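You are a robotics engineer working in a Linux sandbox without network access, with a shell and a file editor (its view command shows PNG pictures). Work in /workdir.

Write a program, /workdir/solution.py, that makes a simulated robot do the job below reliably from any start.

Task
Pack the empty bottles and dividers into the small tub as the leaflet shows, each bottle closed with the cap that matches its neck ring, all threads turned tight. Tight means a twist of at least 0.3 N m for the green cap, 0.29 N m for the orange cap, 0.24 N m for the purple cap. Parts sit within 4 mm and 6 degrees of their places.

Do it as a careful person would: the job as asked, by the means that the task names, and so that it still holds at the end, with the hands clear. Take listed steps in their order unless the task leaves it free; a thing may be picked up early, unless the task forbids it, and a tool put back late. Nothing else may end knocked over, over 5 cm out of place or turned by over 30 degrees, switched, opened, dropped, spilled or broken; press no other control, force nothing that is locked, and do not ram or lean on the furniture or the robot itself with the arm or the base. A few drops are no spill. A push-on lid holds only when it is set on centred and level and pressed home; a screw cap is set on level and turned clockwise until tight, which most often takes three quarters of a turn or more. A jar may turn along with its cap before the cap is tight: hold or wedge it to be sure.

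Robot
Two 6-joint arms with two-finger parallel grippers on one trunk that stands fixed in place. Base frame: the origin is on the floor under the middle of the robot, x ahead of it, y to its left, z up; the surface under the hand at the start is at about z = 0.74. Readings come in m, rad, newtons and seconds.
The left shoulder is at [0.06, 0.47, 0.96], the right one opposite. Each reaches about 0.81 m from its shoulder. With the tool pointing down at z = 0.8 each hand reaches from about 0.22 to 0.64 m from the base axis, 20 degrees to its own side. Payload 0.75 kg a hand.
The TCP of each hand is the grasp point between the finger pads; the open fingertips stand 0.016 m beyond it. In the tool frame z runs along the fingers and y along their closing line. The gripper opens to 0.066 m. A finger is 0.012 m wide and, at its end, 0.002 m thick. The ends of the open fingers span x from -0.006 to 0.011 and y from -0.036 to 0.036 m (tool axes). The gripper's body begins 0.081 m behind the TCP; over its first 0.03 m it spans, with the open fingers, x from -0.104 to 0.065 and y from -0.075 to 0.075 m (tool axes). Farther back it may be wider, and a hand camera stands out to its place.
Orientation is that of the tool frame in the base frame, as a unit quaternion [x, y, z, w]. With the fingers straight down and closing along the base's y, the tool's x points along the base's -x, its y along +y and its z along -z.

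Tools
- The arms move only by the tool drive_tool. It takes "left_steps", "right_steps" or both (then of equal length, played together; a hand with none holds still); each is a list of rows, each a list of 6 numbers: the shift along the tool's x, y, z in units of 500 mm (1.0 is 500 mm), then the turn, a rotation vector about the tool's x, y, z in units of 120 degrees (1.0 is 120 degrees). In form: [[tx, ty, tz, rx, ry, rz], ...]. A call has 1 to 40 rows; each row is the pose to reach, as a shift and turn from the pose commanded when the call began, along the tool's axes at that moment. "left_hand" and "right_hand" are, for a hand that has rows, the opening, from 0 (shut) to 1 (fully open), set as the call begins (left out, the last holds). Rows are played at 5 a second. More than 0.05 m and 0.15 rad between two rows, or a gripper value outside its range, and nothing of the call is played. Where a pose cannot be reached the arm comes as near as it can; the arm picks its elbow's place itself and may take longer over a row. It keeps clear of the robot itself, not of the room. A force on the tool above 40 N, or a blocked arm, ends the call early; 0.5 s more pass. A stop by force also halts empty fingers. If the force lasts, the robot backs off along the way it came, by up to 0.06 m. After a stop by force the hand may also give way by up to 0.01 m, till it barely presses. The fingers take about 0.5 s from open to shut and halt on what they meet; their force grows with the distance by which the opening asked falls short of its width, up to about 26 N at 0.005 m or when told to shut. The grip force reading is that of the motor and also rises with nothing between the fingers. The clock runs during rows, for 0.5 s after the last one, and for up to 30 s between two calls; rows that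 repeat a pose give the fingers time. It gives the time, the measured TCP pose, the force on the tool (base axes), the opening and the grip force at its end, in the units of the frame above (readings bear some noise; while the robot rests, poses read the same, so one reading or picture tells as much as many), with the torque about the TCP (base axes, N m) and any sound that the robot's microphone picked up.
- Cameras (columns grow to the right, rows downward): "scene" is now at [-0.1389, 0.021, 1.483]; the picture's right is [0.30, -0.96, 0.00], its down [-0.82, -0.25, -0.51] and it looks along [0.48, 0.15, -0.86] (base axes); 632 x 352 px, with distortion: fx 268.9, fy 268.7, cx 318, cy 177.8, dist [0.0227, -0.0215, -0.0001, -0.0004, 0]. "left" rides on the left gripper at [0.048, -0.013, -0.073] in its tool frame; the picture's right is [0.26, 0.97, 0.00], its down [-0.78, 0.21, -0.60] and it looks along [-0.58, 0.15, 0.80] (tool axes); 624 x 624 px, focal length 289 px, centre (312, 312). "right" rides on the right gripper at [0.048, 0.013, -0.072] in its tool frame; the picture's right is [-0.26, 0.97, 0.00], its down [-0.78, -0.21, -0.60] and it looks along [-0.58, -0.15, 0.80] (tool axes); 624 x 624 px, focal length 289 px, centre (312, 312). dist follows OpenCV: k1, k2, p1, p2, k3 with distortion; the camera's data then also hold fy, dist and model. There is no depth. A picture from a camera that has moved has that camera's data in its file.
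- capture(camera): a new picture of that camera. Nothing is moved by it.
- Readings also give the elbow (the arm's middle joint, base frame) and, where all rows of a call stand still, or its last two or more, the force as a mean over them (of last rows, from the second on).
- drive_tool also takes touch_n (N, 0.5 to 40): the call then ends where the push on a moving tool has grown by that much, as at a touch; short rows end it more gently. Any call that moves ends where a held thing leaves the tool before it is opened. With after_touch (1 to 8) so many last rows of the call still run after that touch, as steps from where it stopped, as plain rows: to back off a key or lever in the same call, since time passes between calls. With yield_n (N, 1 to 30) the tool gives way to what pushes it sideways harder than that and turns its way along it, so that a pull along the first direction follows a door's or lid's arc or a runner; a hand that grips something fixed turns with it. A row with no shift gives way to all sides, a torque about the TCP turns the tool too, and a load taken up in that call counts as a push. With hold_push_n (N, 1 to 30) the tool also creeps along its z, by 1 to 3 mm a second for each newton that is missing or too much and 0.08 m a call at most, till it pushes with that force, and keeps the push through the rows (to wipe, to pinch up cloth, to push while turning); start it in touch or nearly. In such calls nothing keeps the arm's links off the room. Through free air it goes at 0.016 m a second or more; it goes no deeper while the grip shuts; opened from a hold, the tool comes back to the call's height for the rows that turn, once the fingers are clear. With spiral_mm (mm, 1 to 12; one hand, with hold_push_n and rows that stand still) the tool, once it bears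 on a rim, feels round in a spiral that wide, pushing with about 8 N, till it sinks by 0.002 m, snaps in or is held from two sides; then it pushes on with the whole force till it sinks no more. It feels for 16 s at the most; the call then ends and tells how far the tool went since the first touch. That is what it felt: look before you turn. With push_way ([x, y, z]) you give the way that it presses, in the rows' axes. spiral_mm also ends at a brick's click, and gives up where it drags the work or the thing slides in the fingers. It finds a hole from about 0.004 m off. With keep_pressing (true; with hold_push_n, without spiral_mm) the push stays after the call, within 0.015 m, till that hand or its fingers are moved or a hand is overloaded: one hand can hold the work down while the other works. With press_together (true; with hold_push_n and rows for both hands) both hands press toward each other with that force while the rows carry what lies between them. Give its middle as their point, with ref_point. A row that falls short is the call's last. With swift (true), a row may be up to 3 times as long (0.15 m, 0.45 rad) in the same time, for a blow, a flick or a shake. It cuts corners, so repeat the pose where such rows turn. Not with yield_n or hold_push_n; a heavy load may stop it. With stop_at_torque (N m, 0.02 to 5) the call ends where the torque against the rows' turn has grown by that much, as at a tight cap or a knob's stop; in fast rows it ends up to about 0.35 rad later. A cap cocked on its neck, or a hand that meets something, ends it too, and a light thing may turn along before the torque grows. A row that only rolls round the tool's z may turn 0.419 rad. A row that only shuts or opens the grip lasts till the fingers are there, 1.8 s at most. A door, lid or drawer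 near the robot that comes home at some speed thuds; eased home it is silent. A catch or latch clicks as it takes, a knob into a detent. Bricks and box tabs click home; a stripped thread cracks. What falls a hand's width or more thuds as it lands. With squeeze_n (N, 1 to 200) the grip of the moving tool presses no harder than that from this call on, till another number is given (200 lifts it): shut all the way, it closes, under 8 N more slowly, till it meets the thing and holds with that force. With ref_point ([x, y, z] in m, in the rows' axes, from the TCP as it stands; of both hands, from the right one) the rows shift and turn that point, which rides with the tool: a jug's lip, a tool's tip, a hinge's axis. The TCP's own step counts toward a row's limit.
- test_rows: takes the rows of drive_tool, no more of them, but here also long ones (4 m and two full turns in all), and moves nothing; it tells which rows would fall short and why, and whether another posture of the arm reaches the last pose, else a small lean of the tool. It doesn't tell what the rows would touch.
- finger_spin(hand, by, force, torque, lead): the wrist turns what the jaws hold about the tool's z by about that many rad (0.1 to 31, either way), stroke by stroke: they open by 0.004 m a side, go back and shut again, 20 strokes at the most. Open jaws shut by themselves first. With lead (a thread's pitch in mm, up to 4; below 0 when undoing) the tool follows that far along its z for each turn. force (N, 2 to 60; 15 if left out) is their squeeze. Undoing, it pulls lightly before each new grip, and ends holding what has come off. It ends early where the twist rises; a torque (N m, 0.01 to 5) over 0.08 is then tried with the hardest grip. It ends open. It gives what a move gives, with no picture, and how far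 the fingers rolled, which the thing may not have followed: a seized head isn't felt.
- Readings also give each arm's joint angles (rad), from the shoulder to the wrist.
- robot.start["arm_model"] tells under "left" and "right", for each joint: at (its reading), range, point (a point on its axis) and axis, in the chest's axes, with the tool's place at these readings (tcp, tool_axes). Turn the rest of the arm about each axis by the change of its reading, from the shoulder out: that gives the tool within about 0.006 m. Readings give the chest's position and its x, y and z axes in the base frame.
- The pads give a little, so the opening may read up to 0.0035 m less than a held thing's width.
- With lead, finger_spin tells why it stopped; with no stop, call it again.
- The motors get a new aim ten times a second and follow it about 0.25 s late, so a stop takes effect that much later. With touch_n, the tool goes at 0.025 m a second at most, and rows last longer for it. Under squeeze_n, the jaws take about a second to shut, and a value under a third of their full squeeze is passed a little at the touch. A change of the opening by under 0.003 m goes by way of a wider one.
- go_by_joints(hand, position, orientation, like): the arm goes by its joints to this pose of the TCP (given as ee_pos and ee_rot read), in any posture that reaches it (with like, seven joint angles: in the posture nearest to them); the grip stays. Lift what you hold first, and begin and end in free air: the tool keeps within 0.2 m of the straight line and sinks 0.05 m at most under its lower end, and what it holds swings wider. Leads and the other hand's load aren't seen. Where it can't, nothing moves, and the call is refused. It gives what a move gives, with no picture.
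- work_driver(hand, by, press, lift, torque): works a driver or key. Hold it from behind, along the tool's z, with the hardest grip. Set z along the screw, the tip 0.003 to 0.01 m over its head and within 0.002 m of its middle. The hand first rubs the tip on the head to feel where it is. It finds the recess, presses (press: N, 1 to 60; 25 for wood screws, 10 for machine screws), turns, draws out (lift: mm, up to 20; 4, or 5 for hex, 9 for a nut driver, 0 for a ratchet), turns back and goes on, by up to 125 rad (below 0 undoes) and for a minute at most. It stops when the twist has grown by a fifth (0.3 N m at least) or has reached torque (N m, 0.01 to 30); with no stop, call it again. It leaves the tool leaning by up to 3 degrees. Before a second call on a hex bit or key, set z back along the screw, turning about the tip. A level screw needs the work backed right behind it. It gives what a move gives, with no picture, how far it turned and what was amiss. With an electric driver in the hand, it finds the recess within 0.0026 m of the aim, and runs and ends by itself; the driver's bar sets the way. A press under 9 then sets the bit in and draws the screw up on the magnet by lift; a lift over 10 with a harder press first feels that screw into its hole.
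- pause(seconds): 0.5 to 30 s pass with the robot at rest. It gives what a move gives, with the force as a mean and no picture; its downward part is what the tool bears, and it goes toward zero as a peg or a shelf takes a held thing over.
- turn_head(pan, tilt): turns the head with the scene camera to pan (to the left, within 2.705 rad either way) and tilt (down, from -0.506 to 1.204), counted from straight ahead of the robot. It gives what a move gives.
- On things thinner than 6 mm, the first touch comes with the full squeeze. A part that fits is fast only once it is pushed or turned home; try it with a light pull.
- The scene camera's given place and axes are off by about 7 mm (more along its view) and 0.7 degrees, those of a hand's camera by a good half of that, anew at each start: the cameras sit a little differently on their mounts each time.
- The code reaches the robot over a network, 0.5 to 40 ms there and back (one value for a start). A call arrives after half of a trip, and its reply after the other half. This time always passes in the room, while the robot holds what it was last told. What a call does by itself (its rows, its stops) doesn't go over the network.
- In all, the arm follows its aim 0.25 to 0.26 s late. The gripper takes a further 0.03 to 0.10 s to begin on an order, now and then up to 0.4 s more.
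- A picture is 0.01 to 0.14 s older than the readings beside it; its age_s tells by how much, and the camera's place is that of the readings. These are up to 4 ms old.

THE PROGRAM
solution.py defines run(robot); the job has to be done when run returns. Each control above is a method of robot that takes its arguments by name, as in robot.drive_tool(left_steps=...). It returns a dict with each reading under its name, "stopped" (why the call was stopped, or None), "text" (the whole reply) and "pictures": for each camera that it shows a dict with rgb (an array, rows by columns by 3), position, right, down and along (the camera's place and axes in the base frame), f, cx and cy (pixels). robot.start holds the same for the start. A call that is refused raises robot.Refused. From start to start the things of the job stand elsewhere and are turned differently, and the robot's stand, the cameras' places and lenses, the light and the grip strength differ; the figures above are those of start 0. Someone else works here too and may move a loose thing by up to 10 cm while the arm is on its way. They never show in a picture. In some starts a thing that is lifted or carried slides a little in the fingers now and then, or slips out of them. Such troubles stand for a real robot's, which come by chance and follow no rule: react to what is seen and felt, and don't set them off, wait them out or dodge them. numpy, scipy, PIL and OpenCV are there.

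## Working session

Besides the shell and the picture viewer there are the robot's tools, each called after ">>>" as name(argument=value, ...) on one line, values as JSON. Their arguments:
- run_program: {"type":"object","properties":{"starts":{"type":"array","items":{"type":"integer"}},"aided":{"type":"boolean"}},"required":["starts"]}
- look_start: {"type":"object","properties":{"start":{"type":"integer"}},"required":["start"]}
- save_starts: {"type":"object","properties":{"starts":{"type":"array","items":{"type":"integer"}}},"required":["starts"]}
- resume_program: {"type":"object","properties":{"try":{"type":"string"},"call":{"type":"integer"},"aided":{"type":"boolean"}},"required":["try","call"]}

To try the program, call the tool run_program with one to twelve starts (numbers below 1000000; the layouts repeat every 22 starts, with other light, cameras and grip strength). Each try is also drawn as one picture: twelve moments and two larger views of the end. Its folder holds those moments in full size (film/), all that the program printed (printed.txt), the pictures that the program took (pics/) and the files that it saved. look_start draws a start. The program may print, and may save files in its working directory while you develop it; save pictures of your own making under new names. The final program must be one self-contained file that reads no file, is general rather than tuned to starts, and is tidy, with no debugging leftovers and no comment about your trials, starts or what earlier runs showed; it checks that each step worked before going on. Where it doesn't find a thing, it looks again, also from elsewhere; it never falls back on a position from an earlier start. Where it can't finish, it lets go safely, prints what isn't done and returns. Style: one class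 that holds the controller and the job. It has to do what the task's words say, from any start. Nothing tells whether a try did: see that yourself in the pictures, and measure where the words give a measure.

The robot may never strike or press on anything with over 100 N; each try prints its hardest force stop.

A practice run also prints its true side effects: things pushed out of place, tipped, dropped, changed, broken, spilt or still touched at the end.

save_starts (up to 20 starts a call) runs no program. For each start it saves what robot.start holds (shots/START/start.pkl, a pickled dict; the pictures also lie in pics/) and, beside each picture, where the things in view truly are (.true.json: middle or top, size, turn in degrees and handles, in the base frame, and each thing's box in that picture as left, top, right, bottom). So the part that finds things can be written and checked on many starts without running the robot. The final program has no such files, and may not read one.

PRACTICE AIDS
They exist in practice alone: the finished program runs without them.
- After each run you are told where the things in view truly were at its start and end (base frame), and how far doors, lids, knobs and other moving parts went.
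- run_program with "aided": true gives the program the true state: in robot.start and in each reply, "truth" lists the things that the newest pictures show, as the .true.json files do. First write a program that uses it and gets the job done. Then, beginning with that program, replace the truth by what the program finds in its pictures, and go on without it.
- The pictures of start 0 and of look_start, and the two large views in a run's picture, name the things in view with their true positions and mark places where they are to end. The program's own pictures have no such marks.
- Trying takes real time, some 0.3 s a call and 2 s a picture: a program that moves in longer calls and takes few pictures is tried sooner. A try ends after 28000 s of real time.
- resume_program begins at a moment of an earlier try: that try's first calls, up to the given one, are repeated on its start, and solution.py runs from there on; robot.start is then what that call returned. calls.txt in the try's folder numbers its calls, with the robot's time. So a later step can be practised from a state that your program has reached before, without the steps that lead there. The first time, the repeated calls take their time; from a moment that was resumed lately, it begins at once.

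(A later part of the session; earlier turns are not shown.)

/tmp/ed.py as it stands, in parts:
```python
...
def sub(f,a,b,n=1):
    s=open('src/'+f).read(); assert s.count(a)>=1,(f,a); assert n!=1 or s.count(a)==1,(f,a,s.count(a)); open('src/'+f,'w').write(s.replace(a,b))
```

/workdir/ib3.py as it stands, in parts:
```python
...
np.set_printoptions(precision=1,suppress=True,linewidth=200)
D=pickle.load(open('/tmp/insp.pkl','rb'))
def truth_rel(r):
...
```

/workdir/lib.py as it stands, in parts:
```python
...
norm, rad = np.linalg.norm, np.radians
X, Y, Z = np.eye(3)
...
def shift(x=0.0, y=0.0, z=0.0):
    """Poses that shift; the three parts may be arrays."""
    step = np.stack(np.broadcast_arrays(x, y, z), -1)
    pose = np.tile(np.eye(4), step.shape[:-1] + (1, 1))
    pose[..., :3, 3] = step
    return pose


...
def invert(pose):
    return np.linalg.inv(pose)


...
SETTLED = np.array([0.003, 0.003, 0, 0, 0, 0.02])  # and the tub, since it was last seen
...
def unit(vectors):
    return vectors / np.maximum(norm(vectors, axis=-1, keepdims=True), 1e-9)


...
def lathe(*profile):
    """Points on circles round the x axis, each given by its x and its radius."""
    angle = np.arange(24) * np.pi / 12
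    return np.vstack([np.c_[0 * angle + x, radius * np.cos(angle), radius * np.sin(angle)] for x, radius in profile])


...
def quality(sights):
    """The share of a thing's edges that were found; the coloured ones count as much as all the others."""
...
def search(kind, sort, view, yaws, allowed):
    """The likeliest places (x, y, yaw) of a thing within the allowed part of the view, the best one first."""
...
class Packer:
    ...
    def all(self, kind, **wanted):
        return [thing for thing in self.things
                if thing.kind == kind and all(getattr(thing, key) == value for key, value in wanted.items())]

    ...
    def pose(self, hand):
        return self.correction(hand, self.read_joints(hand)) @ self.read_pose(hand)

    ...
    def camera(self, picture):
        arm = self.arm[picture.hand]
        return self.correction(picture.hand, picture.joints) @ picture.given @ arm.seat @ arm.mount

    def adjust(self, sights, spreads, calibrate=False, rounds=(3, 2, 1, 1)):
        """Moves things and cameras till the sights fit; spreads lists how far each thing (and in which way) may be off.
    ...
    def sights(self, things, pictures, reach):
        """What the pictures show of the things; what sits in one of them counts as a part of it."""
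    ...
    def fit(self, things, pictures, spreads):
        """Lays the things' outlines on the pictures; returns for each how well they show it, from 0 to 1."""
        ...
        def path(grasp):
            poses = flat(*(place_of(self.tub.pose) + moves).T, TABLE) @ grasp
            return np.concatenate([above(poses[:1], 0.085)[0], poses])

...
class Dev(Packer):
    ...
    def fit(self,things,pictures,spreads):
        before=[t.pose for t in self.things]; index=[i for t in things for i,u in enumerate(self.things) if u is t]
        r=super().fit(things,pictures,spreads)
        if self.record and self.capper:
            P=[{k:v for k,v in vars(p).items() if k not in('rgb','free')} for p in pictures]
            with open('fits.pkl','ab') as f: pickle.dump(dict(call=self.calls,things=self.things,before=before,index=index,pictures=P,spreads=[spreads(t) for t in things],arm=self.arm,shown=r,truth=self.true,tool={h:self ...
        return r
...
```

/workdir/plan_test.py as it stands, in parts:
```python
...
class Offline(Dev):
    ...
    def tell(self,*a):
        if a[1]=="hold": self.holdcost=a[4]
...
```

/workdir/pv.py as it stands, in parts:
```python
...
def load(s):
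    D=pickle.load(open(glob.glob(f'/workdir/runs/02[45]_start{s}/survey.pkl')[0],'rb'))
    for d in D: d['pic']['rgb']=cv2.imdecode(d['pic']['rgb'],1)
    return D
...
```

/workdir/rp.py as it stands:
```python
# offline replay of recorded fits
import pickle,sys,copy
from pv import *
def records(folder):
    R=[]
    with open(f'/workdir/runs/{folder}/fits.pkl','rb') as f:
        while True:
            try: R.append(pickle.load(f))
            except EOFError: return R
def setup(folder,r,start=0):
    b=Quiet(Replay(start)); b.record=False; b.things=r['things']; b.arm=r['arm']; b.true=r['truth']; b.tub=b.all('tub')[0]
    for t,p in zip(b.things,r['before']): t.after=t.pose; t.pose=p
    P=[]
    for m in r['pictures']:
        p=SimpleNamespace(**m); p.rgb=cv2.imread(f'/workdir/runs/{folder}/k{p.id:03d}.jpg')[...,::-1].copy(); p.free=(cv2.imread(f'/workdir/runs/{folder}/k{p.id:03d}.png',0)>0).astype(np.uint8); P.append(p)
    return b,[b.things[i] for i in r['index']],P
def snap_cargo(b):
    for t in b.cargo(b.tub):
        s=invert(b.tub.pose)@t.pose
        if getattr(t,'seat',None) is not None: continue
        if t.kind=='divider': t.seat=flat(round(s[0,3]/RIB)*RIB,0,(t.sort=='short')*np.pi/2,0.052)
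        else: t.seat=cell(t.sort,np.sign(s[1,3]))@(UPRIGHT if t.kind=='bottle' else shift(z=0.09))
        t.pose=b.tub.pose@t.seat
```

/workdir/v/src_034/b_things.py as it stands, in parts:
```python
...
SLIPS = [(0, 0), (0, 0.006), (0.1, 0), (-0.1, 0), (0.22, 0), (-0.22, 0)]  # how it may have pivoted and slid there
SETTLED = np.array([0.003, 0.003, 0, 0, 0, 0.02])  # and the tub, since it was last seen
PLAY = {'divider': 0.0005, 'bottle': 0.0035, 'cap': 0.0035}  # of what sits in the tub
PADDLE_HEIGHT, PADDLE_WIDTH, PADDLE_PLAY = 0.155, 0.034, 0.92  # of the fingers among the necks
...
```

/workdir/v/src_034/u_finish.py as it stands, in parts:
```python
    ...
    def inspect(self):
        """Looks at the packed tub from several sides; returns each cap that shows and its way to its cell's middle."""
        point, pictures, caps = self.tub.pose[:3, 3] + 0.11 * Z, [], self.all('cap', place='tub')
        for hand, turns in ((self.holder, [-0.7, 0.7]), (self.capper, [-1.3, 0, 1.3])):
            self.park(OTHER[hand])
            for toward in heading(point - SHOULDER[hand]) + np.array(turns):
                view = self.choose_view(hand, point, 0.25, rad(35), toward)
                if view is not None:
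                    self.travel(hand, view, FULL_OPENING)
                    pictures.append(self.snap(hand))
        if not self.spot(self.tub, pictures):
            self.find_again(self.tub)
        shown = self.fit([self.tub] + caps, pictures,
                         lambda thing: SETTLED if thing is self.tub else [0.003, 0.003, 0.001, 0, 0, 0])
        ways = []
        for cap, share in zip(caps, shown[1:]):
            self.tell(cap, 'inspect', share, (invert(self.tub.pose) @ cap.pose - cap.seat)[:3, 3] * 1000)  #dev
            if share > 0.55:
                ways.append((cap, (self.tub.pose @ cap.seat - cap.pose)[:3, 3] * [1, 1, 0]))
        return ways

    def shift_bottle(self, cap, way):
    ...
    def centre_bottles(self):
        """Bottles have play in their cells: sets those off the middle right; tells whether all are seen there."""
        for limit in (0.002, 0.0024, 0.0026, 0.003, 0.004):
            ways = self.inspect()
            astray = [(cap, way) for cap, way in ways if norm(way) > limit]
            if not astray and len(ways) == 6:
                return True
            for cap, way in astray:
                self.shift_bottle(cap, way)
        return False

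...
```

```bash
cd /workdir && cat > ib4.py <<'E'
from rp import *
import lib
np.set_printoptions(precision=2,suppress=True,linewidth=200)
D=pickle.load(open('/tmp/insp.pkl','rb')); orig=lib.parts_of
def test(dz=0,ring=0,sz=0.001,cam=(0.001,0.004),single=True,tubz=0,tubt=0,grow=0,show=False):
    def parts(thing):
        P=orig(thing)
        if thing.kind=='tub':
            v=P[0][0].copy(); v[:,2]+=dz; v[:,:2]+=grow*np.sign(v[:,:2]); return [(v,None,0.006)]
        if thing.kind=='cap' and ring: return [(np.vstack([P[0][0],lathe((-ring,0.0145))[:,::-1]]),)+P[0][1:]]
        return P
    lib.parts_of=parts; lib.CAMERA_SPREAD=np.repeat(cam,3); M=[]; S=[]; I=[]; Q=[]
    for f,r in D:
        b,things,P=setup(f,r); tub=things[0]; T=r['truth']
        u=np.array([t for t in T if t['name'].endswith('tub')][0]['centre'][:2]); TC=np.array([t['centre'][:2] for t in T if t['name'].endswith(' cap')])
        sp=lambda t: SETTLED+[0,0,tubz,tubt,tubt,0] if t is tub else [0.003,0.003,sz,0,0,0]
        q=b.fit(things,P,sp); Q.append([q[0],np.mean(q[1:])]); start=[t.pose for t in b.things]
        def err():
            C=np.array([c.pose[:2,3] for c in things[1:]]); return (C-tub.pose[:2,3]-TC[norm(C[:,None]-TC,axis=-1).argmin(1)]+u)*1000
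        e=err(); M.append(np.r_[e.mean(0),np.mean([c.pose[2,3] for c in things[1:]])*1000-928,np.sign(tub.pose[1,3])]); I.append(e-e.mean(0))
        if show: print(f,M[-1])
        for p in P[::2]*single:
            for t,s in zip(b.things,start): t.pose=s
            for t in things[1:]: t.pose=shift(z=0.928-t.pose[2,3])@t.pose
            p.pose=b.camera(p)
            for reach in (0.003,0.002,0.0012): b.adjust(b.sights(things,[p],reach),lambda t: SETTLED if t is tub else [0.003,0.003,0,0,0,0])
            S.append(err().mean(0)@unit((tub.pose-p.pose)[:2,3]))
    M=np.array(M); print('L',M[M[:,3]>0,:3].mean(0),'R',M[M[:,3]<0,:3].mean(0),'rms %.2f max %.2f'%(np.sqrt((M[:,:2]**2).sum(1).mean()),norm(M[:,:2],axis=1).max()),'indiv %.2f'%np.sqrt((np.array(I)**2).sum(-1).mean()),'single',np.array([np.mean(S),np.std(S)]) if S else '','q',np.mean(Q,0),flush=True)
for a in eval(sys.argv[1]): print(a,end=' '); test(**a)
E
export OMP_NUM_THREADS=1; (python3 ib4.py "[{},dict(ring=0.011),dict(ring=0.011,dz=0.002),dict(ring=0.011,cam=(0.004,0.015))]" > v/a.txt 2>&1 & python3 ib4.py "[dict(dz=0.002),dict(cam=(0.004,0.015)),dict(sz=0.004,single=False),dict(cam=(0.004,0.015),sz=0.004,single=False),dict(cam=(0.002,0.008),sz=0.004,single=False)]" > v/b.txt 2>&1; wait); cat v/a.txt v/b.txt; ls runs/034_start106/pics | tail -12
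```

```text
{} L [-0.79 -0.14 -1.  ] R [-0.35 -0.87 -1.12] rms 1.12 max 1.86 indiv 0.73 single [-3.05  0.87] q [0.92 0.91]
{'ring': 0.011} L [-0.72 -0.15 -0.66] R [-0.42 -0.76 -0.49] rms 1.05 max 1.84 indiv 0.69 single [-1.77  0.68] q [0.93 0.94]
{'ring': 0.011, 'dz': 0.002} L [-0.88  0.02 -0.17] R [-0.52 -0.9  -0.01] rms 1.18 max 1.96 indiv 0.72 single [-1.29  0.71] q [0.92 0.94]
{'ring': 0.011, 'cam': (0.004, 0.015)} L [-0.75  0.09 -0.53] R [-0.72 -0.56 -0.04] rms 1.08 max 1.98 indiv 0.84 single [-2.05  0.7 ] q [0.93 0.94]
{'dz': 0.002} L [-0.97  0.03 -0.6 ] R [-0.46 -1.01 -0.69] rms 1.26 max 1.97 indiv 0.78 single [-2.56  0.87] q [0.91 0.91]
{'cam': (0.004, 0.015)} L [-0.83  0.19 -0.93] R [-0.7  -0.62 -0.61] rms 1.13 max 2.17 indiv 1.14 single [-3.39  0.84] q [0.93 0.92]
{'sz': 0.004, 'single': False} L [-0.77 -0.14 -1.29] R [-0.33 -0.88 -1.38] rms 1.11 max 1.85 indiv 0.74 single  q [0.92 0.91]
{'cam': (0.004, 0.015), 'sz': 0.004, 'single': False} L [-0.69  0.21 -1.61] R [-0.63 -0.66 -0.74] rms 1.08 max 2.12 indiv 1.17 single  q [0.92 0.92]
{'cam': (0.002, 0.008), 'sz': 0.004, 'single': False} L [-0.85  0.01 -1.6 ] R [-0.51 -0.75 -1.27] rms 1.12 max 1.85 indiv 0.91 single  q [0.92 0.92]
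942_left.json
942_left.png
946_right.json
946_right.png
959_left.json
959_left.png
964_right.json
964_right.png
970_right.json
970_right.png
972_right.json
972_right.png
```

```bash
cd /workdir && cat > ib5.py <<'E'
from rp import *
import lib
np.set_printoptions(precision=2,suppress=True,linewidth=200)
D=pickle.load(open('/tmp/insp.pkl','rb')); orig=lib.parts_of
def parts(thing):
    P=orig(thing)
    if thing.kind=='cap': return [(np.vstack([P[0][0],lathe((-0.011,0.0145))[:,::-1]]),)+P[0][1:]]
    return P
lib.parts_of=parts; A=[]
for f,r in D:
    b,things,P=setup(f,r); tub=things[0]; T=r['truth']; divs=b.all('divider')
    u=np.array([t for t in T if t['name'].endswith('tub')][0]['centre'][:2]); TC=np.array([t['centre'][:2] for t in T if t['name'].endswith(' cap')]); TD=np.array([t['centre'][:2] for t in T if t['name'].endswith('divider')])
    if len(TD)<3: continue
    b.fit(things,P,lambda t: SETTLED if t is tub else [0.003,0.003,0.001,0,0,0]); q=[]
    def sp(t): return SETTLED if t is tub else [0,0.002,0.001,0,0,0.005] if t.kind=='divider' else [0.003,0.003,0.001,0,0,0]
    for reach in (0.002,0.0012): S=b.sights(things+divs,P,reach); b.adjust(S,sp)
    q=[quality([s for s in S if s.thing is d]) for d in divs]
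    R=tub.pose[:2,:2]*np.sign(tub.pose[0,0]); C=np.mean([c.pose[:2,3] for c in things[1:]],0)
    def ref(X): X=X@R; return np.array([(X[1,0]+X[2,0])/2,X[0,1]])
    TD=TD[np.argsort([t['name'] for t in T if t['name'].endswith('divider')])]; ED=np.array([d.pose[:2,3] for d in sorted(divs,key=lambda d:d.sort)])
    a=((C-tub.pose[:2,3])-(TC.mean(0)-u))@R; c=(C@R-ref(ED))-(TC.mean(0)@R-ref(TD)); e=(C@R-ref(ED))-(TC.mean(0)-u)@R
    A.append(np.r_[np.r_[a,c,e,ref(TD)-u@R]*1000,np.sign(tub.pose[1,3])]); print(f,A[-1],np.array(q),np.array([d.pose[2,3] for d in divs])*1000-792)
A=np.array(A)
for s in(1,-1): print(s,A[A[:,-1]==s].mean(0),A[A[:,-1]==s].std(0))
print(np.sqrt((A**2).mean(0)))
E
python3 ib5.py
```

```text
030_start18 [-0.57 -1.53  0.09 -0.18  0.3  -0.18 -0.2   0.   -1.  ] [0.55 0.91 0.7 ] [-0.32 -0.4   0.39]
030_start20 [-1.31 -0.79 -0.54  0.69 -1.01  0.1   0.47  0.59 -1.  ] [0.42 0.71 0.42] [-0.13 -0.33  0.25]
030_start21 [-1.52 -0.19 -0.33  0.51  0.12 -0.39 -0.45  0.91  1.  ] [0.65 0.81 0.82] [0.54 0.29 0.22]
030_start22 [-1.47 -0.68 -0.48 -0.54  0.17  0.38 -0.65 -0.92 -1.  ] [0.6  0.81 0.62] [-0.27 -0.13  0.41]
030_start29 [-0.49 -0.34 -0.49  0.85  0.19 -0.01 -0.68  0.87  1.  ] [0.45 0.71 0.67] [-0.22 -0.43  0.27]
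030_start30 [-0.61 -0.53 -1.   -0.4  -1.    0.46 -0.   -0.87  1.  ] [0.76 0.67 0.81] [ 0.31 -0.54 -0.02]
030_start31 [-0.84 -1.18 -0.2  -0.05 -0.41 -0.05  0.21  0.   -1.  ] [0.56 0.9  0.56] [0.21 0.06 0.36]
030_start34 [-0.74 -1.09 -0.58 -0.73 -0.58  0.2   0.   -0.93 -1.  ] [0.48 0.8  0.51] [-0.25 -0.22  0.65]
030_start37 [-1.01 -0.92  0.1  -0.08  0.31 -0.08 -0.2   0.    1.  ] [0.72 0.73 0.79] [ 0.4  -0.04  0.08]
031_start19 [-1.33 -0.3  -0.44  0.14 -1.13 -0.36  0.68  0.5   1.  ] [0.41 0.73 0.48] [-0.46 -0.07 -0.11]
031_start35 [-0.92 -0.7  -0.01 -0.25 -0.21 -0.72  0.2   0.47  1.  ] [0.65 0.76 0.81] [ 0.12 -0.64  0.12]
031_start45 [-0.71 -0.24 -0.04  0.    0.15  0.93 -0.19 -0.92 -1.  ] [0.48 0.84 0.59] [-0.23 -0.55  0.17]
031_start46 [-1.22 -1.46 -0.13 -0.11 -0.58 -0.11  0.45  0.   -1.  ] [0.69 0.76 0.66] [-0.33 -0.08  0.27]
031_start48 [-0.49 -0.56 -0.23 -0.15 -0.91 -0.67  0.69  0.52  1.  ] [0.63 0.81 0.68] [0.08 0.11 0.11]
031_start54 [-0.49 -0.42  0.07 -0.26  0.73  0.24 -0.66 -0.5  -1.  ] [0.68 0.72 0.7 ] [ 0.35 -0.15  0.34]
031_start58 [-0.09 -0.26 -0.28  1.29  0.11  0.5  -0.4   0.79  1.  ] [0.76 0.77 0.88] [ 0.16  0.   -0.02]
031_start60 [-0.71  0.16 -0.03  0.8   0.37  0.8  -0.4   0.   -1.  ] [0.76 0.69 0.78] [-0.22 -0.09 -0.34]
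031_start61 [-0.95  0.27 -0.45  0.03 -0.45  0.94 -0.   -0.91 -1.  ] [0.67 0.69 0.64] [0.1  0.15 0.24]
033_start66 [-2.15 -0.57 -0.88 -0.5  -1.13  0.82  0.25 -1.32 -1.  ] [0.67 0.8  0.68] [-0.3  -0.12  0.28]
033_start69 [-0.48 -0.38 -0.76 -0.12 -0.08 -0.12 -0.68  0.    1.  ] [0.5  0.73 0.86] [ 0.61 -0.53 -0.13]
033_start71 [-0.44 -0.11 -0.31  0.21 -0.11  1.12 -0.21 -0.91 -1.  ] [0.46 0.63 0.54] [-0.04 -0.42 -0.34]
033_start72 [-0.4  -1.04  0.33 -0.15  0.39 -1.51 -0.07  1.37  1.  ] [0.61 0.83 0.75] [-0.02 -0.41  0.04]
033_start74 [ 0.09  0.17 -0.58  0.53 -0.58  0.53  0.    0.    1.  ] [0.72 0.89 0.78] [-0.09 -0.18 -0.31]
033_start75 [-1.62 -1.08 -0.59 -0.08 -0.59  0.3  -0.   -0.38 -1.  ] [0.55 0.76 0.55] [-0.01 -0.1  -0.11]
033_start77 [-0.43 -0.98  0.04  0.06 -0.27  0.39  0.31 -0.33 -1.  ] [0.35 0.65 0.56] [0.01 0.41 0.28]
033_start78 [-1.51 -1.03 -0.33 -0.32 -0.61  0.61  0.28 -0.93 -1.  ] [0.52 0.79 0.62] [-0.37  0.15 -0.14]
033_start81 [-0.   -0.66  0.45 -0.37  0.7   0.13 -0.25 -0.5   1.  ] [0.72 0.83 0.69] [0.23 0.29 0.31]
033_start84 [-0.18 -0.45 -0.27 -0.37  0.39  0.12 -0.66 -0.49 -1.  ] [0.52 0.86 0.71] [ 0.15 -0.08  0.01]
033_start87 [-1.25 -0.56 -0.2  -0.52 -0.64 -0.99  0.44  0.47  1.  ] [0.65 0.77 0.83] [-0.13  0.21 -0.09]
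1 [-0.65 -0.48 -0.26  0.1  -0.21 -0.25 -0.06  0.35  1.  ] [0.5  0.31 0.4  0.52 0.56 0.59 0.44 0.59 0.  ]
-1 [-0.96 -0.7  -0.29 -0.08 -0.23  0.41 -0.06 -0.5  -1.  ] [0.52 0.52 0.27 0.39 0.52 0.4  0.37 0.5  0.  ]
[0.98 0.75 0.44 0.46 0.58 0.6  0.41 0.69 1.  ]
```

```bash
cd /workdir && python3 - <<'E'
import cv2,glob,numpy as np,os
F=sorted(glob.glob('runs/034_start106/pics/*.png'),key=lambda f:int(os.path.basename(f).split('_')[0]))[-6:]
print(F)
I=[cv2.imread(f)[60:460,112:512] for f in F]
I=[cv2.resize(i,(520,520),interpolation=cv2.INTER_CUBIC) for i in I]
cv2.imwrite('v/a.png',np.vstack([np.hstack(I[:3]),np.hstack(I[3:])]))
E
```

```text
['runs/034_start106/pics/1194_right.png', 'runs/034_start106/pics/1198_left.png', 'runs/034_start106/pics/1202_left.png', 'runs/034_start106/pics/1207_right.png', 'runs/034_start106/pics/1209_right.png', 'runs/034_start106/pics/1211_right.png']
```

View /workdir/v/a.png

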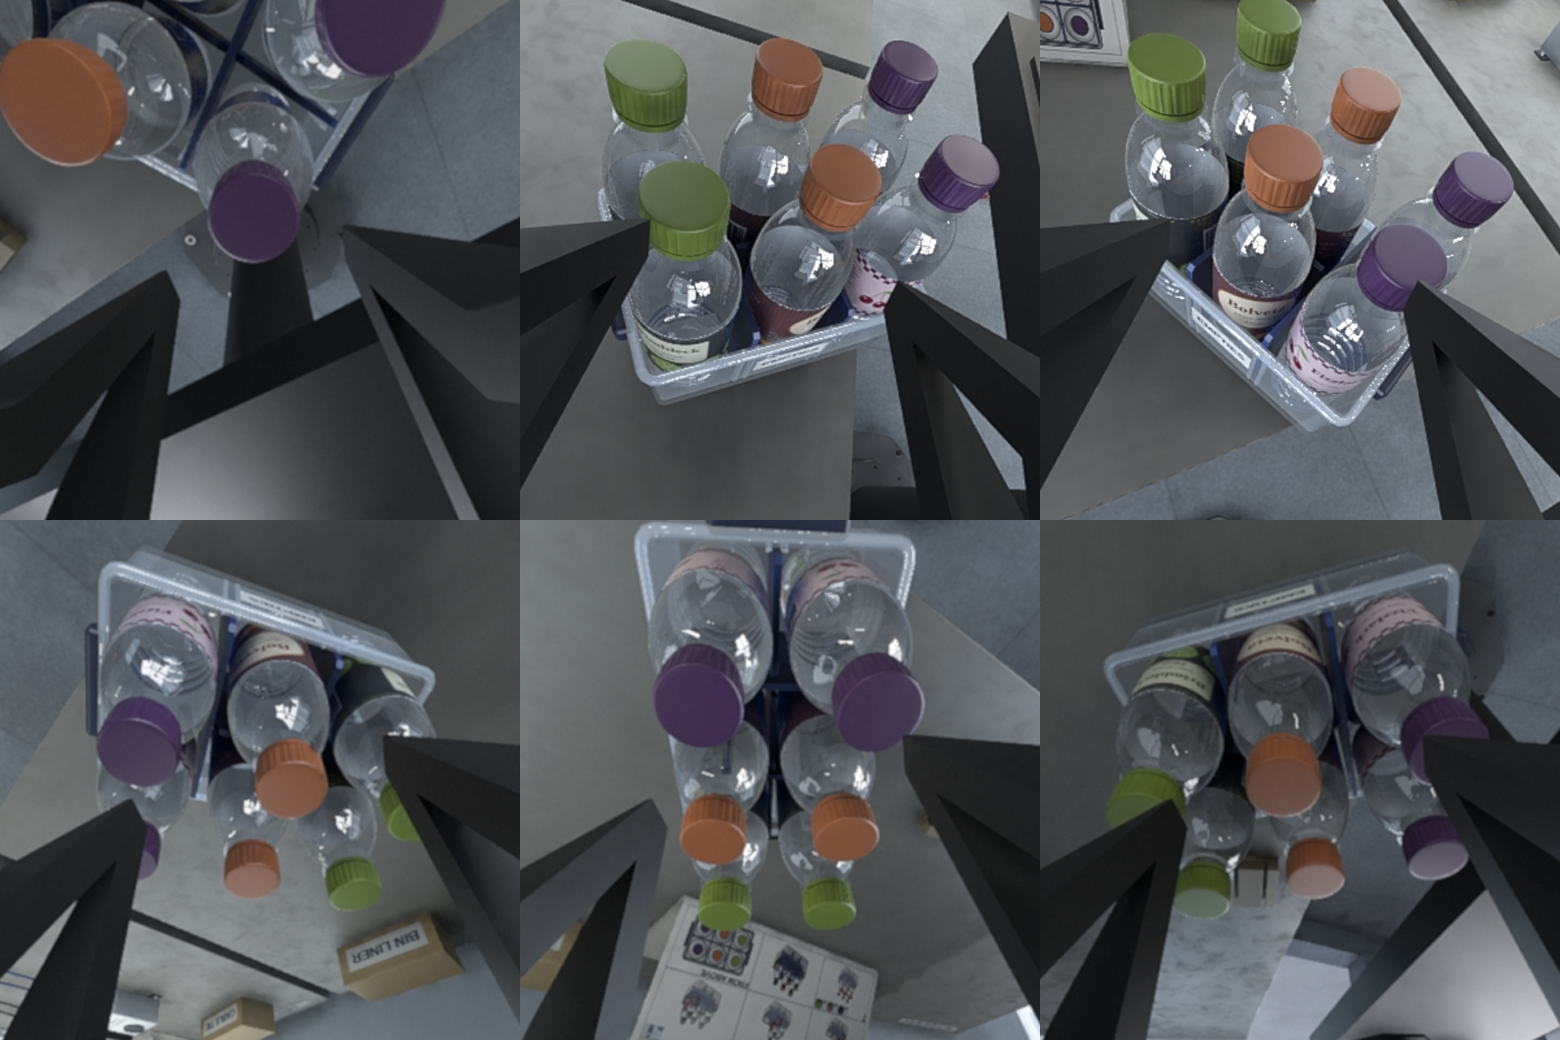

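```bash
cd /workdir && cat > ib6.py <<'E'
from rp import *
import lib
np.set_printoptions(precision=2,suppress=True,linewidth=200)
D=pickle.load(open('/tmp/insp.pkl','rb')); orig=lib.parts_of
def test(ring=0.011,dv=(0,0.002,0.001,0,0,0.005),sz=0.001):
    def parts(thing):
        P=orig(thing)
        if thing.kind=='cap' and ring: return [(np.vstack([P[0][0],lathe((-ring,0.0145))[:,::-1]]),)+P[0][1:]]
        return P
    lib.parts_of=parts; A=[]; B=[]; Q=[]; I=[]
    for f,r in D:
        b,things,P=setup(f,r); tub=things[0]; T=r['truth']; divs=b.all('divider'); caps=things[1:]
        u=np.array([t for t in T if t['name'].endswith('tub')][0]['centre'][:2]); TC=np.array([t['centre'][:2] for t in T if t['name'].endswith(' cap')])
        q=b.fit([tub]+divs+caps,P,lambda t: SETTLED if t is tub else np.array(dv) if t.kind=='divider' else [0.003,0.003,sz,0,0,0]); Q.append([q[0],min(q[1:4]),min(q[4:])])
        C=np.array([c.pose[:2,3] for c in caps]); e=(C-tub.pose[:2,3]-TC[norm(C[:,None]-TC,axis=-1).argmin(1)]+u)*1000
        A.append(e.mean(0)); I.append(e-e.mean(0)); B.append(np.array([1,.5,.5])@[(d.pose-tub.pose@d.seat)[:2,3] for d in divs]*1000)
    A,B=np.array(A),np.array(B)
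    print(*['| %.1f: %s rms %.2f max %.2f'%(m,(A-m*B).mean(0),np.sqrt(((A-m*B)**2).sum(1).mean()),norm(A-m*B,axis=1).max()) for m in(0,0.5,0.7,1)],'indiv %.2f'%np.sqrt((np.array(I)**2).sum(-1).mean()),'Bmax %.1f'%norm(B,axis=1).max(),np.min(Q,0),flush=True)
for a in eval(sys.argv[1]): print(a,end=' '); test(**a)
E
export OMP_NUM_THREADS=1; (python3 ib6.py "[{},dict(ring=0),dict(dv=(0,0.001,0,0,0,0))]" > v/a.txt 2>&1 & python3 ib6.py "[dict(dv=(0,0.002,0,0,0,0)),dict(dv=(0,0.001,0.001,0,0,0.005)),dict(sz=0.0003)]" > v/b.txt 2>&1; wait); cat v/a.txt v/b.txt
python3 - <<'E'
import re,glob,numpy as np
for f in sorted(glob.glob('/workdir/runs/033_*/out.txt')):
    R=[];cur=[];sh=0
    for l in open(f):
        w=l.split()
        if len(w)>3 and w[2]=='inspect':
            v=np.array(re.search(r'\[([^\]]*)\]',l[l.index('inspect'):])[1].split(),float); cur.append(np.hypot(*v[:2]))
            if len(cur)==6: R.append(cur); cur=[]
    print(f[14:25],*[np.round(r,1) for r in R])
E
```

```text
{} | 0.0: [-0.74 -0.57] rms 1.25 max 2.28 | 0.5: [-0.61 -0.05] rms 0.93 max 1.73 | 0.7: [-0.56  0.16] rms 1.01 max 1.84 | 1.0: [-0.49  0.47] rms 1.32 max 2.00 indiv 0.70 Bmax 2.8 [0.78 0.31 0.62]
{'ring': 0} | 0.0: [-0.76 -0.62] rms 1.33 max 2.26 | 0.5: [-0.62 -0.04] rms 0.95 max 1.74 | 0.7: [-0.56  0.2 ] rms 1.04 max 1.80 | 1.0: [-0.47  0.55] rms 1.38 max 2.08 indiv 0.75 Bmax 3.0 [0.75 0.31 0.63]
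{'dv': (0, 0.001, 0, 0, 0, 0)} | 0.0: [-0.73 -0.56] rms 1.24 max 2.28 | 0.5: [-0.63 -0.1 ] rms 0.94 max 1.82 | 0.7: [-0.58  0.08] rms 1.02 max 1.95 | 1.0: [-0.52  0.36] rms 1.31 max 2.16 indiv 0.70 Bmax 2.6 [0.77 0.38 0.62]
{'dv': (0, 0.002, 0, 0, 0, 0)} | 0.0: [-0.73 -0.57] rms 1.24 max 2.28 | 0.5: [-0.62 -0.1 ] rms 0.94 max 1.82 | 0.7: [-0.58  0.09] rms 1.01 max 1.96 | 1.0: [-0.51  0.36] rms 1.28 max 2.16 indiv 0.70 Bmax 2.6 [0.77 0.27 0.62]
{'dv': (0, 0.001, 0.001, 0, 0, 0.005)} | 0.0: [-0.74 -0.57] rms 1.25 max 2.27 | 0.5: [-0.61 -0.07] rms 0.93 max 1.76 | 0.7: [-0.56  0.13] rms 1.01 max 1.86 | 1.0: [-0.49  0.43] rms 1.31 max 2.06 indiv 0.70 Bmax 2.7 [0.78 0.31 0.62]
{'sz': 0.0003} | 0.0: [-0.77 -0.57] rms 1.25 max 2.20 | 0.5: [-0.64 -0.05] rms 0.96 max 1.83 | 0.7: [-0.58  0.16] rms 1.03 max 1.94 | 1.0: [-0.51  0.47] rms 1.31 max 2.10 indiv 0.69 Bmax 2.7 [0.78 0.35 0.62]
033_start66 [3.5 5.  1.7 3.  5.4 4.5] [1.2 0.9 1.9 1.5 1.6 0.8]
033_start69 [2.4 3.4 0.7 3.9 3.8 1.3] [1.4 0.4 0.8 2.4 4.6 1.5] [1.2 0.2 0.9 2.5 3.3 1.7] [1.3 0.3 0.7 2.3 0.4 1.6]
033_start71 [1.7 4.9 3.  4.  3.9 1.8] [1.8 0.9 1.  1.9 0.9 1.7]
033_start72 [2.9 4.7 0.3 3.1 3.  2.8] [1.9 1.8 0.6 1.  1.4 0.9]
033_start73
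033_start74 [2.3 2.4 2.7 2.2 3.9 2.5] [2.5 0.9 0.7 1.  0.8 0.3] [0.7 1.  0.6 1.1 0.8 0.2]
033_start75 [2.7 4.6 2.2 2.3 4.9 3.9] [0.8 0.7 0.9 0.9 2.1 1.4]
033_start77 [1.5 4.4 3.4 4.1 4.5 5.2] [1.4 1.1 1.  1.1 1.4 1.9]
033_start78 [3.7 4.6 1.9 1.9 4.8 3. ] [0.2 1.  2.2 1.9 5.3 4.5] [0.2 1.  1.9 1.7 5.6 0.7] [0.3 1.  1.8 1.6 1.2 0.7]
033_start81 [3.1 3.  3.9 1.8 1.  0.7] [1.2 2.8 1.1 1.6 1.2 0.6] [1.3 0.7 0.9 1.6 1.4 0.8]
033_start84 [3.7 3.9 2.8 2.7 5.1 1. ] [1.  1.2 1.6 2.3 1.  1.3]
033_start87 [3.3 4.1 1.8 3.9 4.7 1.2] [0.8 1.5 1.7 1.6 0.8 1.3]
```

```bash
cd /workdir && python3 - <<'E'
import re
s=open('ib6.py').read()
s=s.replace("def test(ring=0.011,dv=(0,0.002,0.001,0,0,0.005),sz=0.001):","def test(ring=0.011,dv=(0,0.002,0.001,0,0,0.005),sz=0.001,two=False):")
s=s.replace("q=b.fit([tub]+divs+caps,P,lambda t: SETTLED if t is tub else np.array(dv) if t.kind=='divider' else [0.003,0.003,sz,0,0,0]); Q.append([q[0],min(q[1:4]),min(q[4:])])",
"""sp=lambda t: SETTLED if t is tub else np.array(dv) if t.kind=='divider' else [0.003,0.003,sz,0,0,0]
        assert [d.sort for d in divs]==['long','short','short']
        if two:
            q=b.fit([tub]+caps,P,sp); Q.append([q[0],min(q[1:])])
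            for reach in (0.002,0.0012): b.adjust(b.sights([tub]+caps+divs,P,reach),sp)
        else: q=b.fit([tub]+divs+caps,P,sp); Q.append([q[0],min(q[1:4]),min(q[4:])])""")
open('ib6.py','w').write(s)
E
export OMP_NUM_THREADS=1; (python3 ib6.py "[dict(two=True),dict(two=True,ring=0)]" > v/a.txt 2>&1 & python3 ib6.py "[dict(two=True,dv=(0,0.001,0,0,0,0)),dict(two=True,dv=(0,0.002,0,0,0,0))]" > v/b.txt 2>&1; wait); cat v/a.txt v/b.txt; grep -n -E "inspect|shifted|spot cap" runs/033_start78/out.txt | tail -42 | cut -c1-190 | grep -v inspect; grep -E "shifted" runs/033_start69/out.txt | cut -c1-200
```

```text
{'two': True} | 0.0: [-0.7  -0.61] rms 1.24 max 2.22 | 0.5: [-0.51 -0.1 ] rms 0.87 max 1.59 | 0.7: [-0.44  0.1 ] rms 0.94 max 1.73 | 1.0: [-0.33  0.41] rms 1.24 max 2.07 indiv 0.70 Bmax 2.7 [0.77 0.63]
{'two': True, 'ring': 0} | 0.0: [-0.73 -0.69] rms 1.34 max 2.23 | 0.5: [-0.51 -0.15] rms 0.91 max 1.76 | 0.7: [-0.42  0.06] rms 0.97 max 1.85 | 1.0: [-0.29  0.38] rms 1.26 max 2.06 indiv 0.76 Bmax 2.8 [0.75 0.64]
{'two': True, 'dv': (0, 0.001, 0, 0, 0, 0)} | 0.0: [-0.7  -0.61] rms 1.24 max 2.23 | 0.5: [-0.51 -0.12] rms 0.87 max 1.62 | 0.7: [-0.44  0.07] rms 0.94 max 1.79 | 1.0: [-0.33  0.36] rms 1.24 max 2.16 indiv 0.70 Bmax 2.7 [0.77 0.63]
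{'two': True, 'dv': (0, 0.002, 0, 0, 0, 0)} | 0.0: [-0.69 -0.61] rms 1.23 max 2.22 | 0.5: [-0.52 -0.12] rms 0.87 max 1.61 | 0.7: [-0.45  0.08] rms 0.94 max 1.74 | 1.0: [-0.34  0.38] rms 1.23 max 2.10 indiv 0.70 Bmax 2.6 [0.77 0.63]
431:[993 t=1699.8] spot cap green k170 0.8889 [0.6855 1.411 0 0 0 -1.163e-14] | err [-1.713 1.149 -1.484] tilt 0 in tub [-63.1 -27.8 187.0] true [-65.8 -29.5 188.5]
432:[1001 t=1712.8] shifted cap green k170 [-0.1086 0.03906 -0.6744 -2.013 0.4205 0.1781] | err [-1.713 -1.851 -2.484] tilt 0 in tub [-63.1 -27.8 187.0] true [-67.0 -32.3 189.5]
433:[1004 t=1716.1] spot cap green k171 0.8889 [-0.6001 -0.03524 0 0 0 -1.163e-14] | err [-1.114 1.056 -1.484] tilt 0 in tub [-65.1 -31.2 187.0] true [-67.3 -33.2 188.5]
434:[1006 t=1717.9] spot cap orange k172 0.8889 [0.4402 1.711 0 0 0 -1.163e-14] | err [0.1748 0.8431 -1.562] tilt 0 in tub [4.6 32.5 186.9] true [3.4 29.9 188.5]
435:[1014 t=1731.0] shifted cap orange k172 [-0.5 0.0 -0.1 -2.1 -1.7 4.1] | err [-5.8 0.8 -1.6] tilt 0 in tub [4.6 32.5 186.9] true [-2.1 32.1 188.5]
436:[1017 t=1735.1] spot cap orange k173 0.8889 [0.604 0.9976 0 0 0 -1.163e-14] | err [0.5182 0.5612 -1.562] tilt 0 in tub [1.1 35.3 186.9] true [0.1 32.3 188.5]
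437:[1019 t=1736.8] spot cap orange k174 0.8889 [0.5711 1.729 0 0 0 -1.163e-14] | err [-1.016 0.3125 -1.492] tilt 0 in tub [-0.7 -26.3 187.0] true [-3.1 -29.0 188.5]
438:[1030 t=1754.0] shifted cap orange k174 [0.1843 0.1803 0.2005 1.409 -2.231 0.08186] | err [2.984 -1.688 -1.492] tilt 0 in tub [-0.7 -26.3 187.0] true [-0.1 -32.3 188.5]
439:[1033 t=1757.3] spot cap orange k175 0.8889 [3.2 4.8 0.0 0.0 0.0 -0.0] | err [-1.086 0.4451 -1.492] tilt 0 in tub [3.8 -26.1 187.0] true [1.4 -28.6 188.5]
440:[1035 t=1758.9] spot cap purple k176 0.8889 [0.9284 1.83 0 0 0 -1.163e-14] | err [-0.8601 -0.2785 -1.44] tilt 0 in tub [63.1 -31.0 187.1] true [60.6 -34.2 188.5]
441:[1045 t=1774.4] shifted cap purple k176 [-0.4539 0.07429 -0.6235 -1.699 2.371 -0.08209] | err [2.14 2.721 -2.44] tilt 0 in tub [63.1 -31.0 187.1] true [64.5 -32.5 189.5]
442:[1048 t=1778.2] spot cap purple k177 0.8889 [2.7 4.2 0.0 0.0 0.0 -0.0] | err [-0.524 0.5297 -1.44] tilt 0 in tub [68.8 -26.6 187.1] true [66.9 -29.2 188.5]
450:[1067 t=1811.5] spot cap orange k183 0.8889 [0.4091 1.703 0 0 0 1.609e-14] | err [-0.8062 0.8175 -1.229] tilt 0 in tub [3.4 -26.5 187.3] true [1.4 -28.6 188.5]
451:[1078 t=1828.6] shifted cap orange k183 [0.3314 -0.1024 0.01462 -0.06864 0.109 -1.748] | err [-0.8 -4.2 -1.2] tilt 0 in tub [3.4 -26.5 187.3] true [-0.5 -33.2 188.5]
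452:[1081 t=1831.9] spot cap orange k184 0.1111 [-0.8412 2.943 0 0 0 1.609e-14] | err [6.1 4.6 -52.2] tilt 1 in tub [-0.4 -28.0 187.3] true [5.5 -29.2 239.5]
453:[1081 t=1831.9] spot cap orange k184 0.8636 [0.9441 0.7306 -1.11e-13 1.314e-16 -1.501e-17 -2.034e-15] | err [-0.6401 0.2301 -1.2] tilt 1 in tub [7.5 -26.4 238.3] true [5.5 -29.2 239.5]
454:[1085 t=1839.6] spot cap orange k185 0.8889 [3.5 4.8 0.0 0.0 0.0 0.0] | err [-1.153 0.2392 -1.229] tilt 0 in tub [3.9 -26.0 187.3] true [1.4 -28.6 188.5]
455:[1087 t=1841.3] spot cap purple k186 0.8889 [0.8129 2.296 0 0 0 1.609e-14] | err [0.1202 0.2938 -0.847] tilt 0 in tub [68.2 -26.4 187.7] true [66.9 -29.2 188.5]
456:[1094 t=1852.9] shifted cap purple k186 [-0.2437 -0.3408 0.00617 -0.09122 0.08315 -1.9] | err [-0.9 -3.7 -0.8] tilt 0 in tub [68.2 -26.4 187.7] true [64.5 -32.5 188.5]
457:[1097 t=1856.2] spot cap purple k187 0.8889 [-0.3496 -0.5176 0 0 0 1.609e-14] | err [-0.1656 -0.5992 -0.847] tilt 0 in tub [65.7 -30.8 187.7] true [63.8 -34.4 188.5]
465:[1116 t=1889.3] spot cap orange k193 0.8889 [0.8209 1.827 0 0 0 3.706e-14] | err [-1.251 0.3288 -1.336] tilt 0 in tub [3.9 -26.1 187.2] true [1.4 -28.6 188.5]
466:[1128 t=1907.8] shifted cap orange k193 [-0.6541 -1.145 0.2203 -0.1006 0.08383 0.1705] | err [-2.3 -5.7 -1.3] tilt 0 in tub [3.9 -26.1 187.2] true [-1.8 -33.8 188.5]
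467:[1131 t=1911.8] spot cap orange k194 0.8889 [-1.034 -1.349 0 0 0 3.706e-14] | err [-0.7411 0.466 -1.336] tilt 0 in tub [-0.2 -32.1 187.2] true [-2.2 -34.7 188.5]
[901 t=1542.5] shifted cap green k155 [0.5411 0.1992 -0.1404 1.625 0.01821 -1.999] | err [2.5 -3.9 -1.7] tilt 0 in tub [-66.0 -31.4 186.8] true [-66.7 -32.4 188.5]
[915 t=1561.8] shifted cap orange k157 [0.1912 0.003196 -0.401 1.722 0.03153 -1.801] | err [6.2 -5.2 -1.8] tilt 0 in tub [-3.1 -31.7 186.7] true [0.1 -33.1 188.5]
[932 t=1586.1] shifted cap green k159 [-0.6452 -0.1206 -0.6962 -0.6237 1.791 -0.8958] | err [-1.9 -3.3 -2.4] tilt 0 in tub [-63.0 34.3 187.1] true [-66.7 31.6 189.5]
[948 t=1607.7] shifted cap orange k161 [0.1399 0.8012 -1.374 2.77 0.3575 -0.2706] | err [6.3 2.1 -2.9] tilt 0 in tub [-2.2 28.5 187.6] true [-1.4 33.5 190.5]
[984 t=1667.7] shifted cap orange k169 [-0.3 0.1 -1.3 1.8 4.5 -0.6] | err [1.2 3.5 -2.0] tilt 0 in tub [3.3 29.1 187.5] true [-0.9 32.6 189.5]
[1020 t=1726.0] shifted cap orange k176 [-0.2611 0.7322 0.4479 2.711 0.5116 -1.931] | err [3.0 3.7 -0.6] tilt 0 in tub [1.2 29.0 187.9] true [-1.4 33.5 188.5]
```

```bash
cd /workdir && python3 - <<'E'
s=open('ib6.py').read()
s=s.replace("[(d.pose-tub.pose@d.seat)[:2,3] for d in divs]","[(invert(tub.pose@d.seat)@d.pose)[1,3]*d.pose[:2,1] for d in divs]")
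open('ib6.py','w').write(s)
E
export OMP_NUM_THREADS=1; (python3 ib6.py "[dict(two=True),{},dict(ring=0)]" > v/a.txt 2>&1 & python3 ib6.py "[dict(dv=(0,0.001,0,0,0,0)),dict(dv=(0,0.002,0,0,0,0)),dict(dv=(0,0.001,0,0,0,0),sz=0.002)]" > v/b.txt 2>&1; wait); cat v/a.txt v/b.txt; grep -n "def left_behind" -A32 src/p_handling.py;  grep -n "def let_go" -A22 src/p_handling.py; grep -n "SQUEEZE =" src/*.py
```

```text
{'two': True} | 0.0: [-0.7  -0.61] rms 1.24 max 2.22 | 0.5: [-0.52 -0.25] rms 0.86 max 1.64 | 0.7: [-0.44 -0.11] rms 0.79 max 1.49 | 1.0: [-0.34  0.11] rms 0.84 max 1.56 indiv 0.70 Bmax 2.0 [0.77 0.63]
{} | 0.0: [-0.74 -0.57] rms 1.25 max 2.28 | 0.5: [-0.53 -0.22] rms 0.87 max 1.66 | 0.7: [-0.45 -0.08] rms 0.81 max 1.51 | 1.0: [-0.33  0.13] rms 0.87 max 1.60 indiv 0.70 Bmax 2.1 [0.78 0.31 0.62]
{'ring': 0} | 0.0: [-0.76 -0.62] rms 1.33 max 2.26 | 0.5: [-0.53 -0.25] rms 0.89 max 1.63 | 0.7: [-0.44 -0.1 ] rms 0.82 max 1.47 | 1.0: [-0.3   0.12] rms 0.86 max 1.51 indiv 0.75 Bmax 2.3 [0.75 0.31 0.63]
{'dv': (0, 0.001, 0, 0, 0, 0)} | 0.0: [-0.73 -0.56] rms 1.24 max 2.28 | 0.5: [-0.56 -0.25] rms 0.89 max 1.65 | 0.7: [-0.49 -0.13] rms 0.84 max 1.49 | 1.0: [-0.39  0.06] rms 0.88 max 1.68 indiv 0.70 Bmax 2.1 [0.77 0.38 0.62]
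{'dv': (0, 0.002, 0, 0, 0, 0)} | 0.0: [-0.73 -0.57] rms 1.24 max 2.28 | 0.5: [-0.54 -0.26] rms 0.89 max 1.67 | 0.7: [-0.47 -0.14] rms 0.82 max 1.51 | 1.0: [-0.35  0.04] rms 0.85 max 1.49 indiv 0.70 Bmax 2.1 [0.77 0.27 0.62]
{'dv': (0, 0.001, 0, 0, 0, 0), 'sz': 0.002} | 0.0: [-0.72 -0.57] rms 1.24 max 2.27 | 0.5: [-0.54 -0.26] rms 0.88 max 1.64 | 0.7: [-0.47 -0.13] rms 0.82 max 1.49 | 1.0: [-0.37  0.05] rms 0.87 max 1.66 indiv 0.70 Bmax 2.1 [0.77 0.32 0.62]
94:    def left_behind(self, hand, cap, low):
95-        """Looks whether a cap that was let go at the low pose stayed; one that clings to a finger is wiped off."""
96-        place, high = cap.pose, self.pose(hand)
97-        for _ in range(4):
98-            pictures, clings = [self.snap(hand)], False
99-            if self.spot(cap, pictures):
100-                return True
101-            for side in (0.5, -0.5):
102-                cap.pose = high @ shift(y=side * (self.width(hand) - 2 * CAP_RADIUS)) @ invert(low) @ place
103-                clings = clings or self.spot(cap, pictures)
104-            cap.pose = place
105-            if not clings:
106-                break
107-            self.glide(hand, shift(z=-0.005) @ low, step=0.012)
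108-            self.play(hand, self.arm[hand].command @ turn(2, np.tile([0.4, 0, -0.4, 0], 3)))
109-            self.glide(hand, high, step=0.008)
110-        return False
111-
112-    def bring_over(self, plan):
113-        """Carries the held thing to where its landing begins."""
114-        self.travel(plan.hand, plan.put.joints[0])
115-        return self.holds(plan.hand)
116-
117-    def lower(self, hand, goal, heights, focus=(0, 0, 0), limit=0.0045):
118-        """Comes down on the goal by way of these heights over it; False where something holds it up."""
119-        for height in heights:
120-            self.glide(hand, shift(z=height) @ goal, step=0.008)
121-            miss = self.miss(hand, shift(z=height) @ goal, focus)
122-            self.note('lower', height, miss * 1000)  #dev
123-            if miss[2] < -limit:
124-                return False
125-        return True
126-
85:    def let_go(self, hand, opening, place='table'):
86-        """Opens the fingers and draws them back."""
87-        arm = self.arm[hand]
88-        if arm.held:
89-            arm.held.pose, arm.held.place = self.pose(hand) @ arm.hold, place
90-        arm.held = arm.load = None
91-        self.grip(hand, opening)
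92-        self.glide(hand, shift(z=0.02) @ self.pose(hand) @ shift(z=-0.045))
93-
94-    def left_behind(self, hand, cap, low):
95-        """Looks whether a cap that was let go at the low pose stayed; one that clings to a finger is wiped off."""
96-        place, high = cap.pose, self.pose(hand)
97-        for _ in range(4):
98-            pictures, clings = [self.snap(hand)], False
99-            if self.spot(cap, pictures):
100-                return True
101-            for side in (0.5, -0.5):
102-                cap.pose = high @ shift(y=side * (self.width(hand) - 2 * CAP_RADIUS)) @ invert(low) @ place
103-                clings = clings or self.spot(cap, pictures)
104-            cap.pose = place
105-            if not clings:
106-                break
107-            self.glide(hand, shift(z=-0.005) @ low, step=0.012)
src/a_geometry.py:26:FULL_SQUEEZE, LIGHT_SQUEEZE = 200, 12
```

```bash
cd /workdir && cat > /tmp/e5.py <<'E'
exec(open('/tmp/ed.py').read())
sub('u_finish.py', """        point, pictures, caps = self.tub.pose[:3, 3] + 0.11 * Z, [], self.all('cap', place='tub')
""", """        point, pictures = self.tub.pose[:3, 3] + 0.11 * Z, []
        caps, dividers = self.all('cap'), self.all('divider')
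""")
sub('u_finish.py', """        shown = self.fit([self.tub] + caps, pictures,
                         lambda thing: SETTLED if thing is self.tub else [0.003, 0.003, 0.001, 0, 0, 0])
        ways = []
        for cap, share in zip(caps, shown[1:]):
            self.tell(cap, 'inspect', share, (invert(self.tub.pose) @ cap.pose - cap.seat)[:3, 3] * 1000)  #dev
            if share > 0.55:
                ways.append((cap, (self.tub.pose @ cap.seat - cap.pose)[:3, 3] * [1, 1, 0]))
        return ways
""", """        shown = self.fit([self.tub] + caps + dividers, pictures, lambda thing: SETTLED[thing.kind])
        across = [(invert(self.tub.pose @ part.seat) @ part.pose)[1, 3] * part.pose[:3, 1] for part in dividers]
        cells = shift(*np.dot([0.7, 0.35, 0.35], across)) @ self.tub.pose  # the dividers show better than the rim
        [self.tell(c, 'inspect', s, (invert(cells) @ c.pose - c.seat)[:3, 3] * 1000) for c, s in zip(caps, shown[1:])]  #dev
        return [(cap, (cells @ cap.seat - cap.pose)[:3, 3] * [1, 1, 0])
                for cap, share in zip(caps, shown[1:]) if share > 0.55]
""")
sub('u_finish.py', "(0.002, 0.0024, 0.0026, 0.003, 0.004)", "(0.002, 0.0022, 0.0024, 0.0026, 0.0028, 0.003, 0.004)")
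sub('b_things.py', """SETTLED = np.array([0.003, 0.003, 0, 0, 0, 0.02])  # and the tub, since it was last seen
""", """SETTLED = {  # and how far the packed things may be off since they were last seen
    'tub': np.array([0.003, 0.003, 0, 0, 0, 0.02]),
    'divider': np.array([0, 0.002, 0.001, 0, 0, 0.005]),
    'cap': np.array([0.003, 0.003, 0.001, 0, 0, 0])}
""")
E
python3 /tmp/e5.py; grep -n "SETTLED" src/*.py plan_test.py t/p6.py; sed -n 1,24p src/u_finish.py
```

```text
src/b_things.py:20:SETTLED = {  # and how far the packed things may be off since they were last seen
src/u_finish.py:16:        shown = self.fit([self.tub] + caps + dividers, pictures, lambda thing: SETTLED[thing.kind])
    # ---- The last check ----

    def inspect(self):
        """Looks at the packed tub from several sides; returns each cap that shows and its way to its cell's middle."""
        point, pictures = self.tub.pose[:3, 3] + 0.11 * Z, []
        caps, dividers = self.all('cap'), self.all('divider')
        for hand, turns in ((self.holder, [-0.7, 0.7]), (self.capper, [-1.3, 0, 1.3])):
            self.park(OTHER[hand])
            for toward in heading(point - SHOULDER[hand]) + np.array(turns):
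                view = self.choose_view(hand, point, 0.25, rad(35), toward)
                if view is not None:
                    self.travel(hand, view, FULL_OPENING)
                    pictures.append(self.snap(hand))
        if not self.spot(self.tub, pictures):
            self.find_again(self.tub)
        shown = self.fit([self.tub] + caps + dividers, pictures, lambda thing: SETTLED[thing.kind])
        across = [(invert(self.tub.pose @ part.seat) @ part.pose)[1, 3] * part.pose[:3, 1] for part in dividers]
        cells = shift(*np.dot([0.7, 0.35, 0.35], across)) @ self.tub.pose  # the dividers show better than the rim
        [self.tell(c, 'inspect', s, (invert(cells) @ c.pose - c.seat)[:3, 3] * 1000) for c, s in zip(caps, shown[1:])]  #dev
        return [(cap, (cells @ cap.seat - cap.pose)[:3, 3] * [1, 1, 0])
                for cap, share in zip(caps, shown[1:]) if share > 0.55]

    def shift_bottle(self, cap, way):
        """Lifts a bottle a little by its cap and sets it down this much farther."""
```

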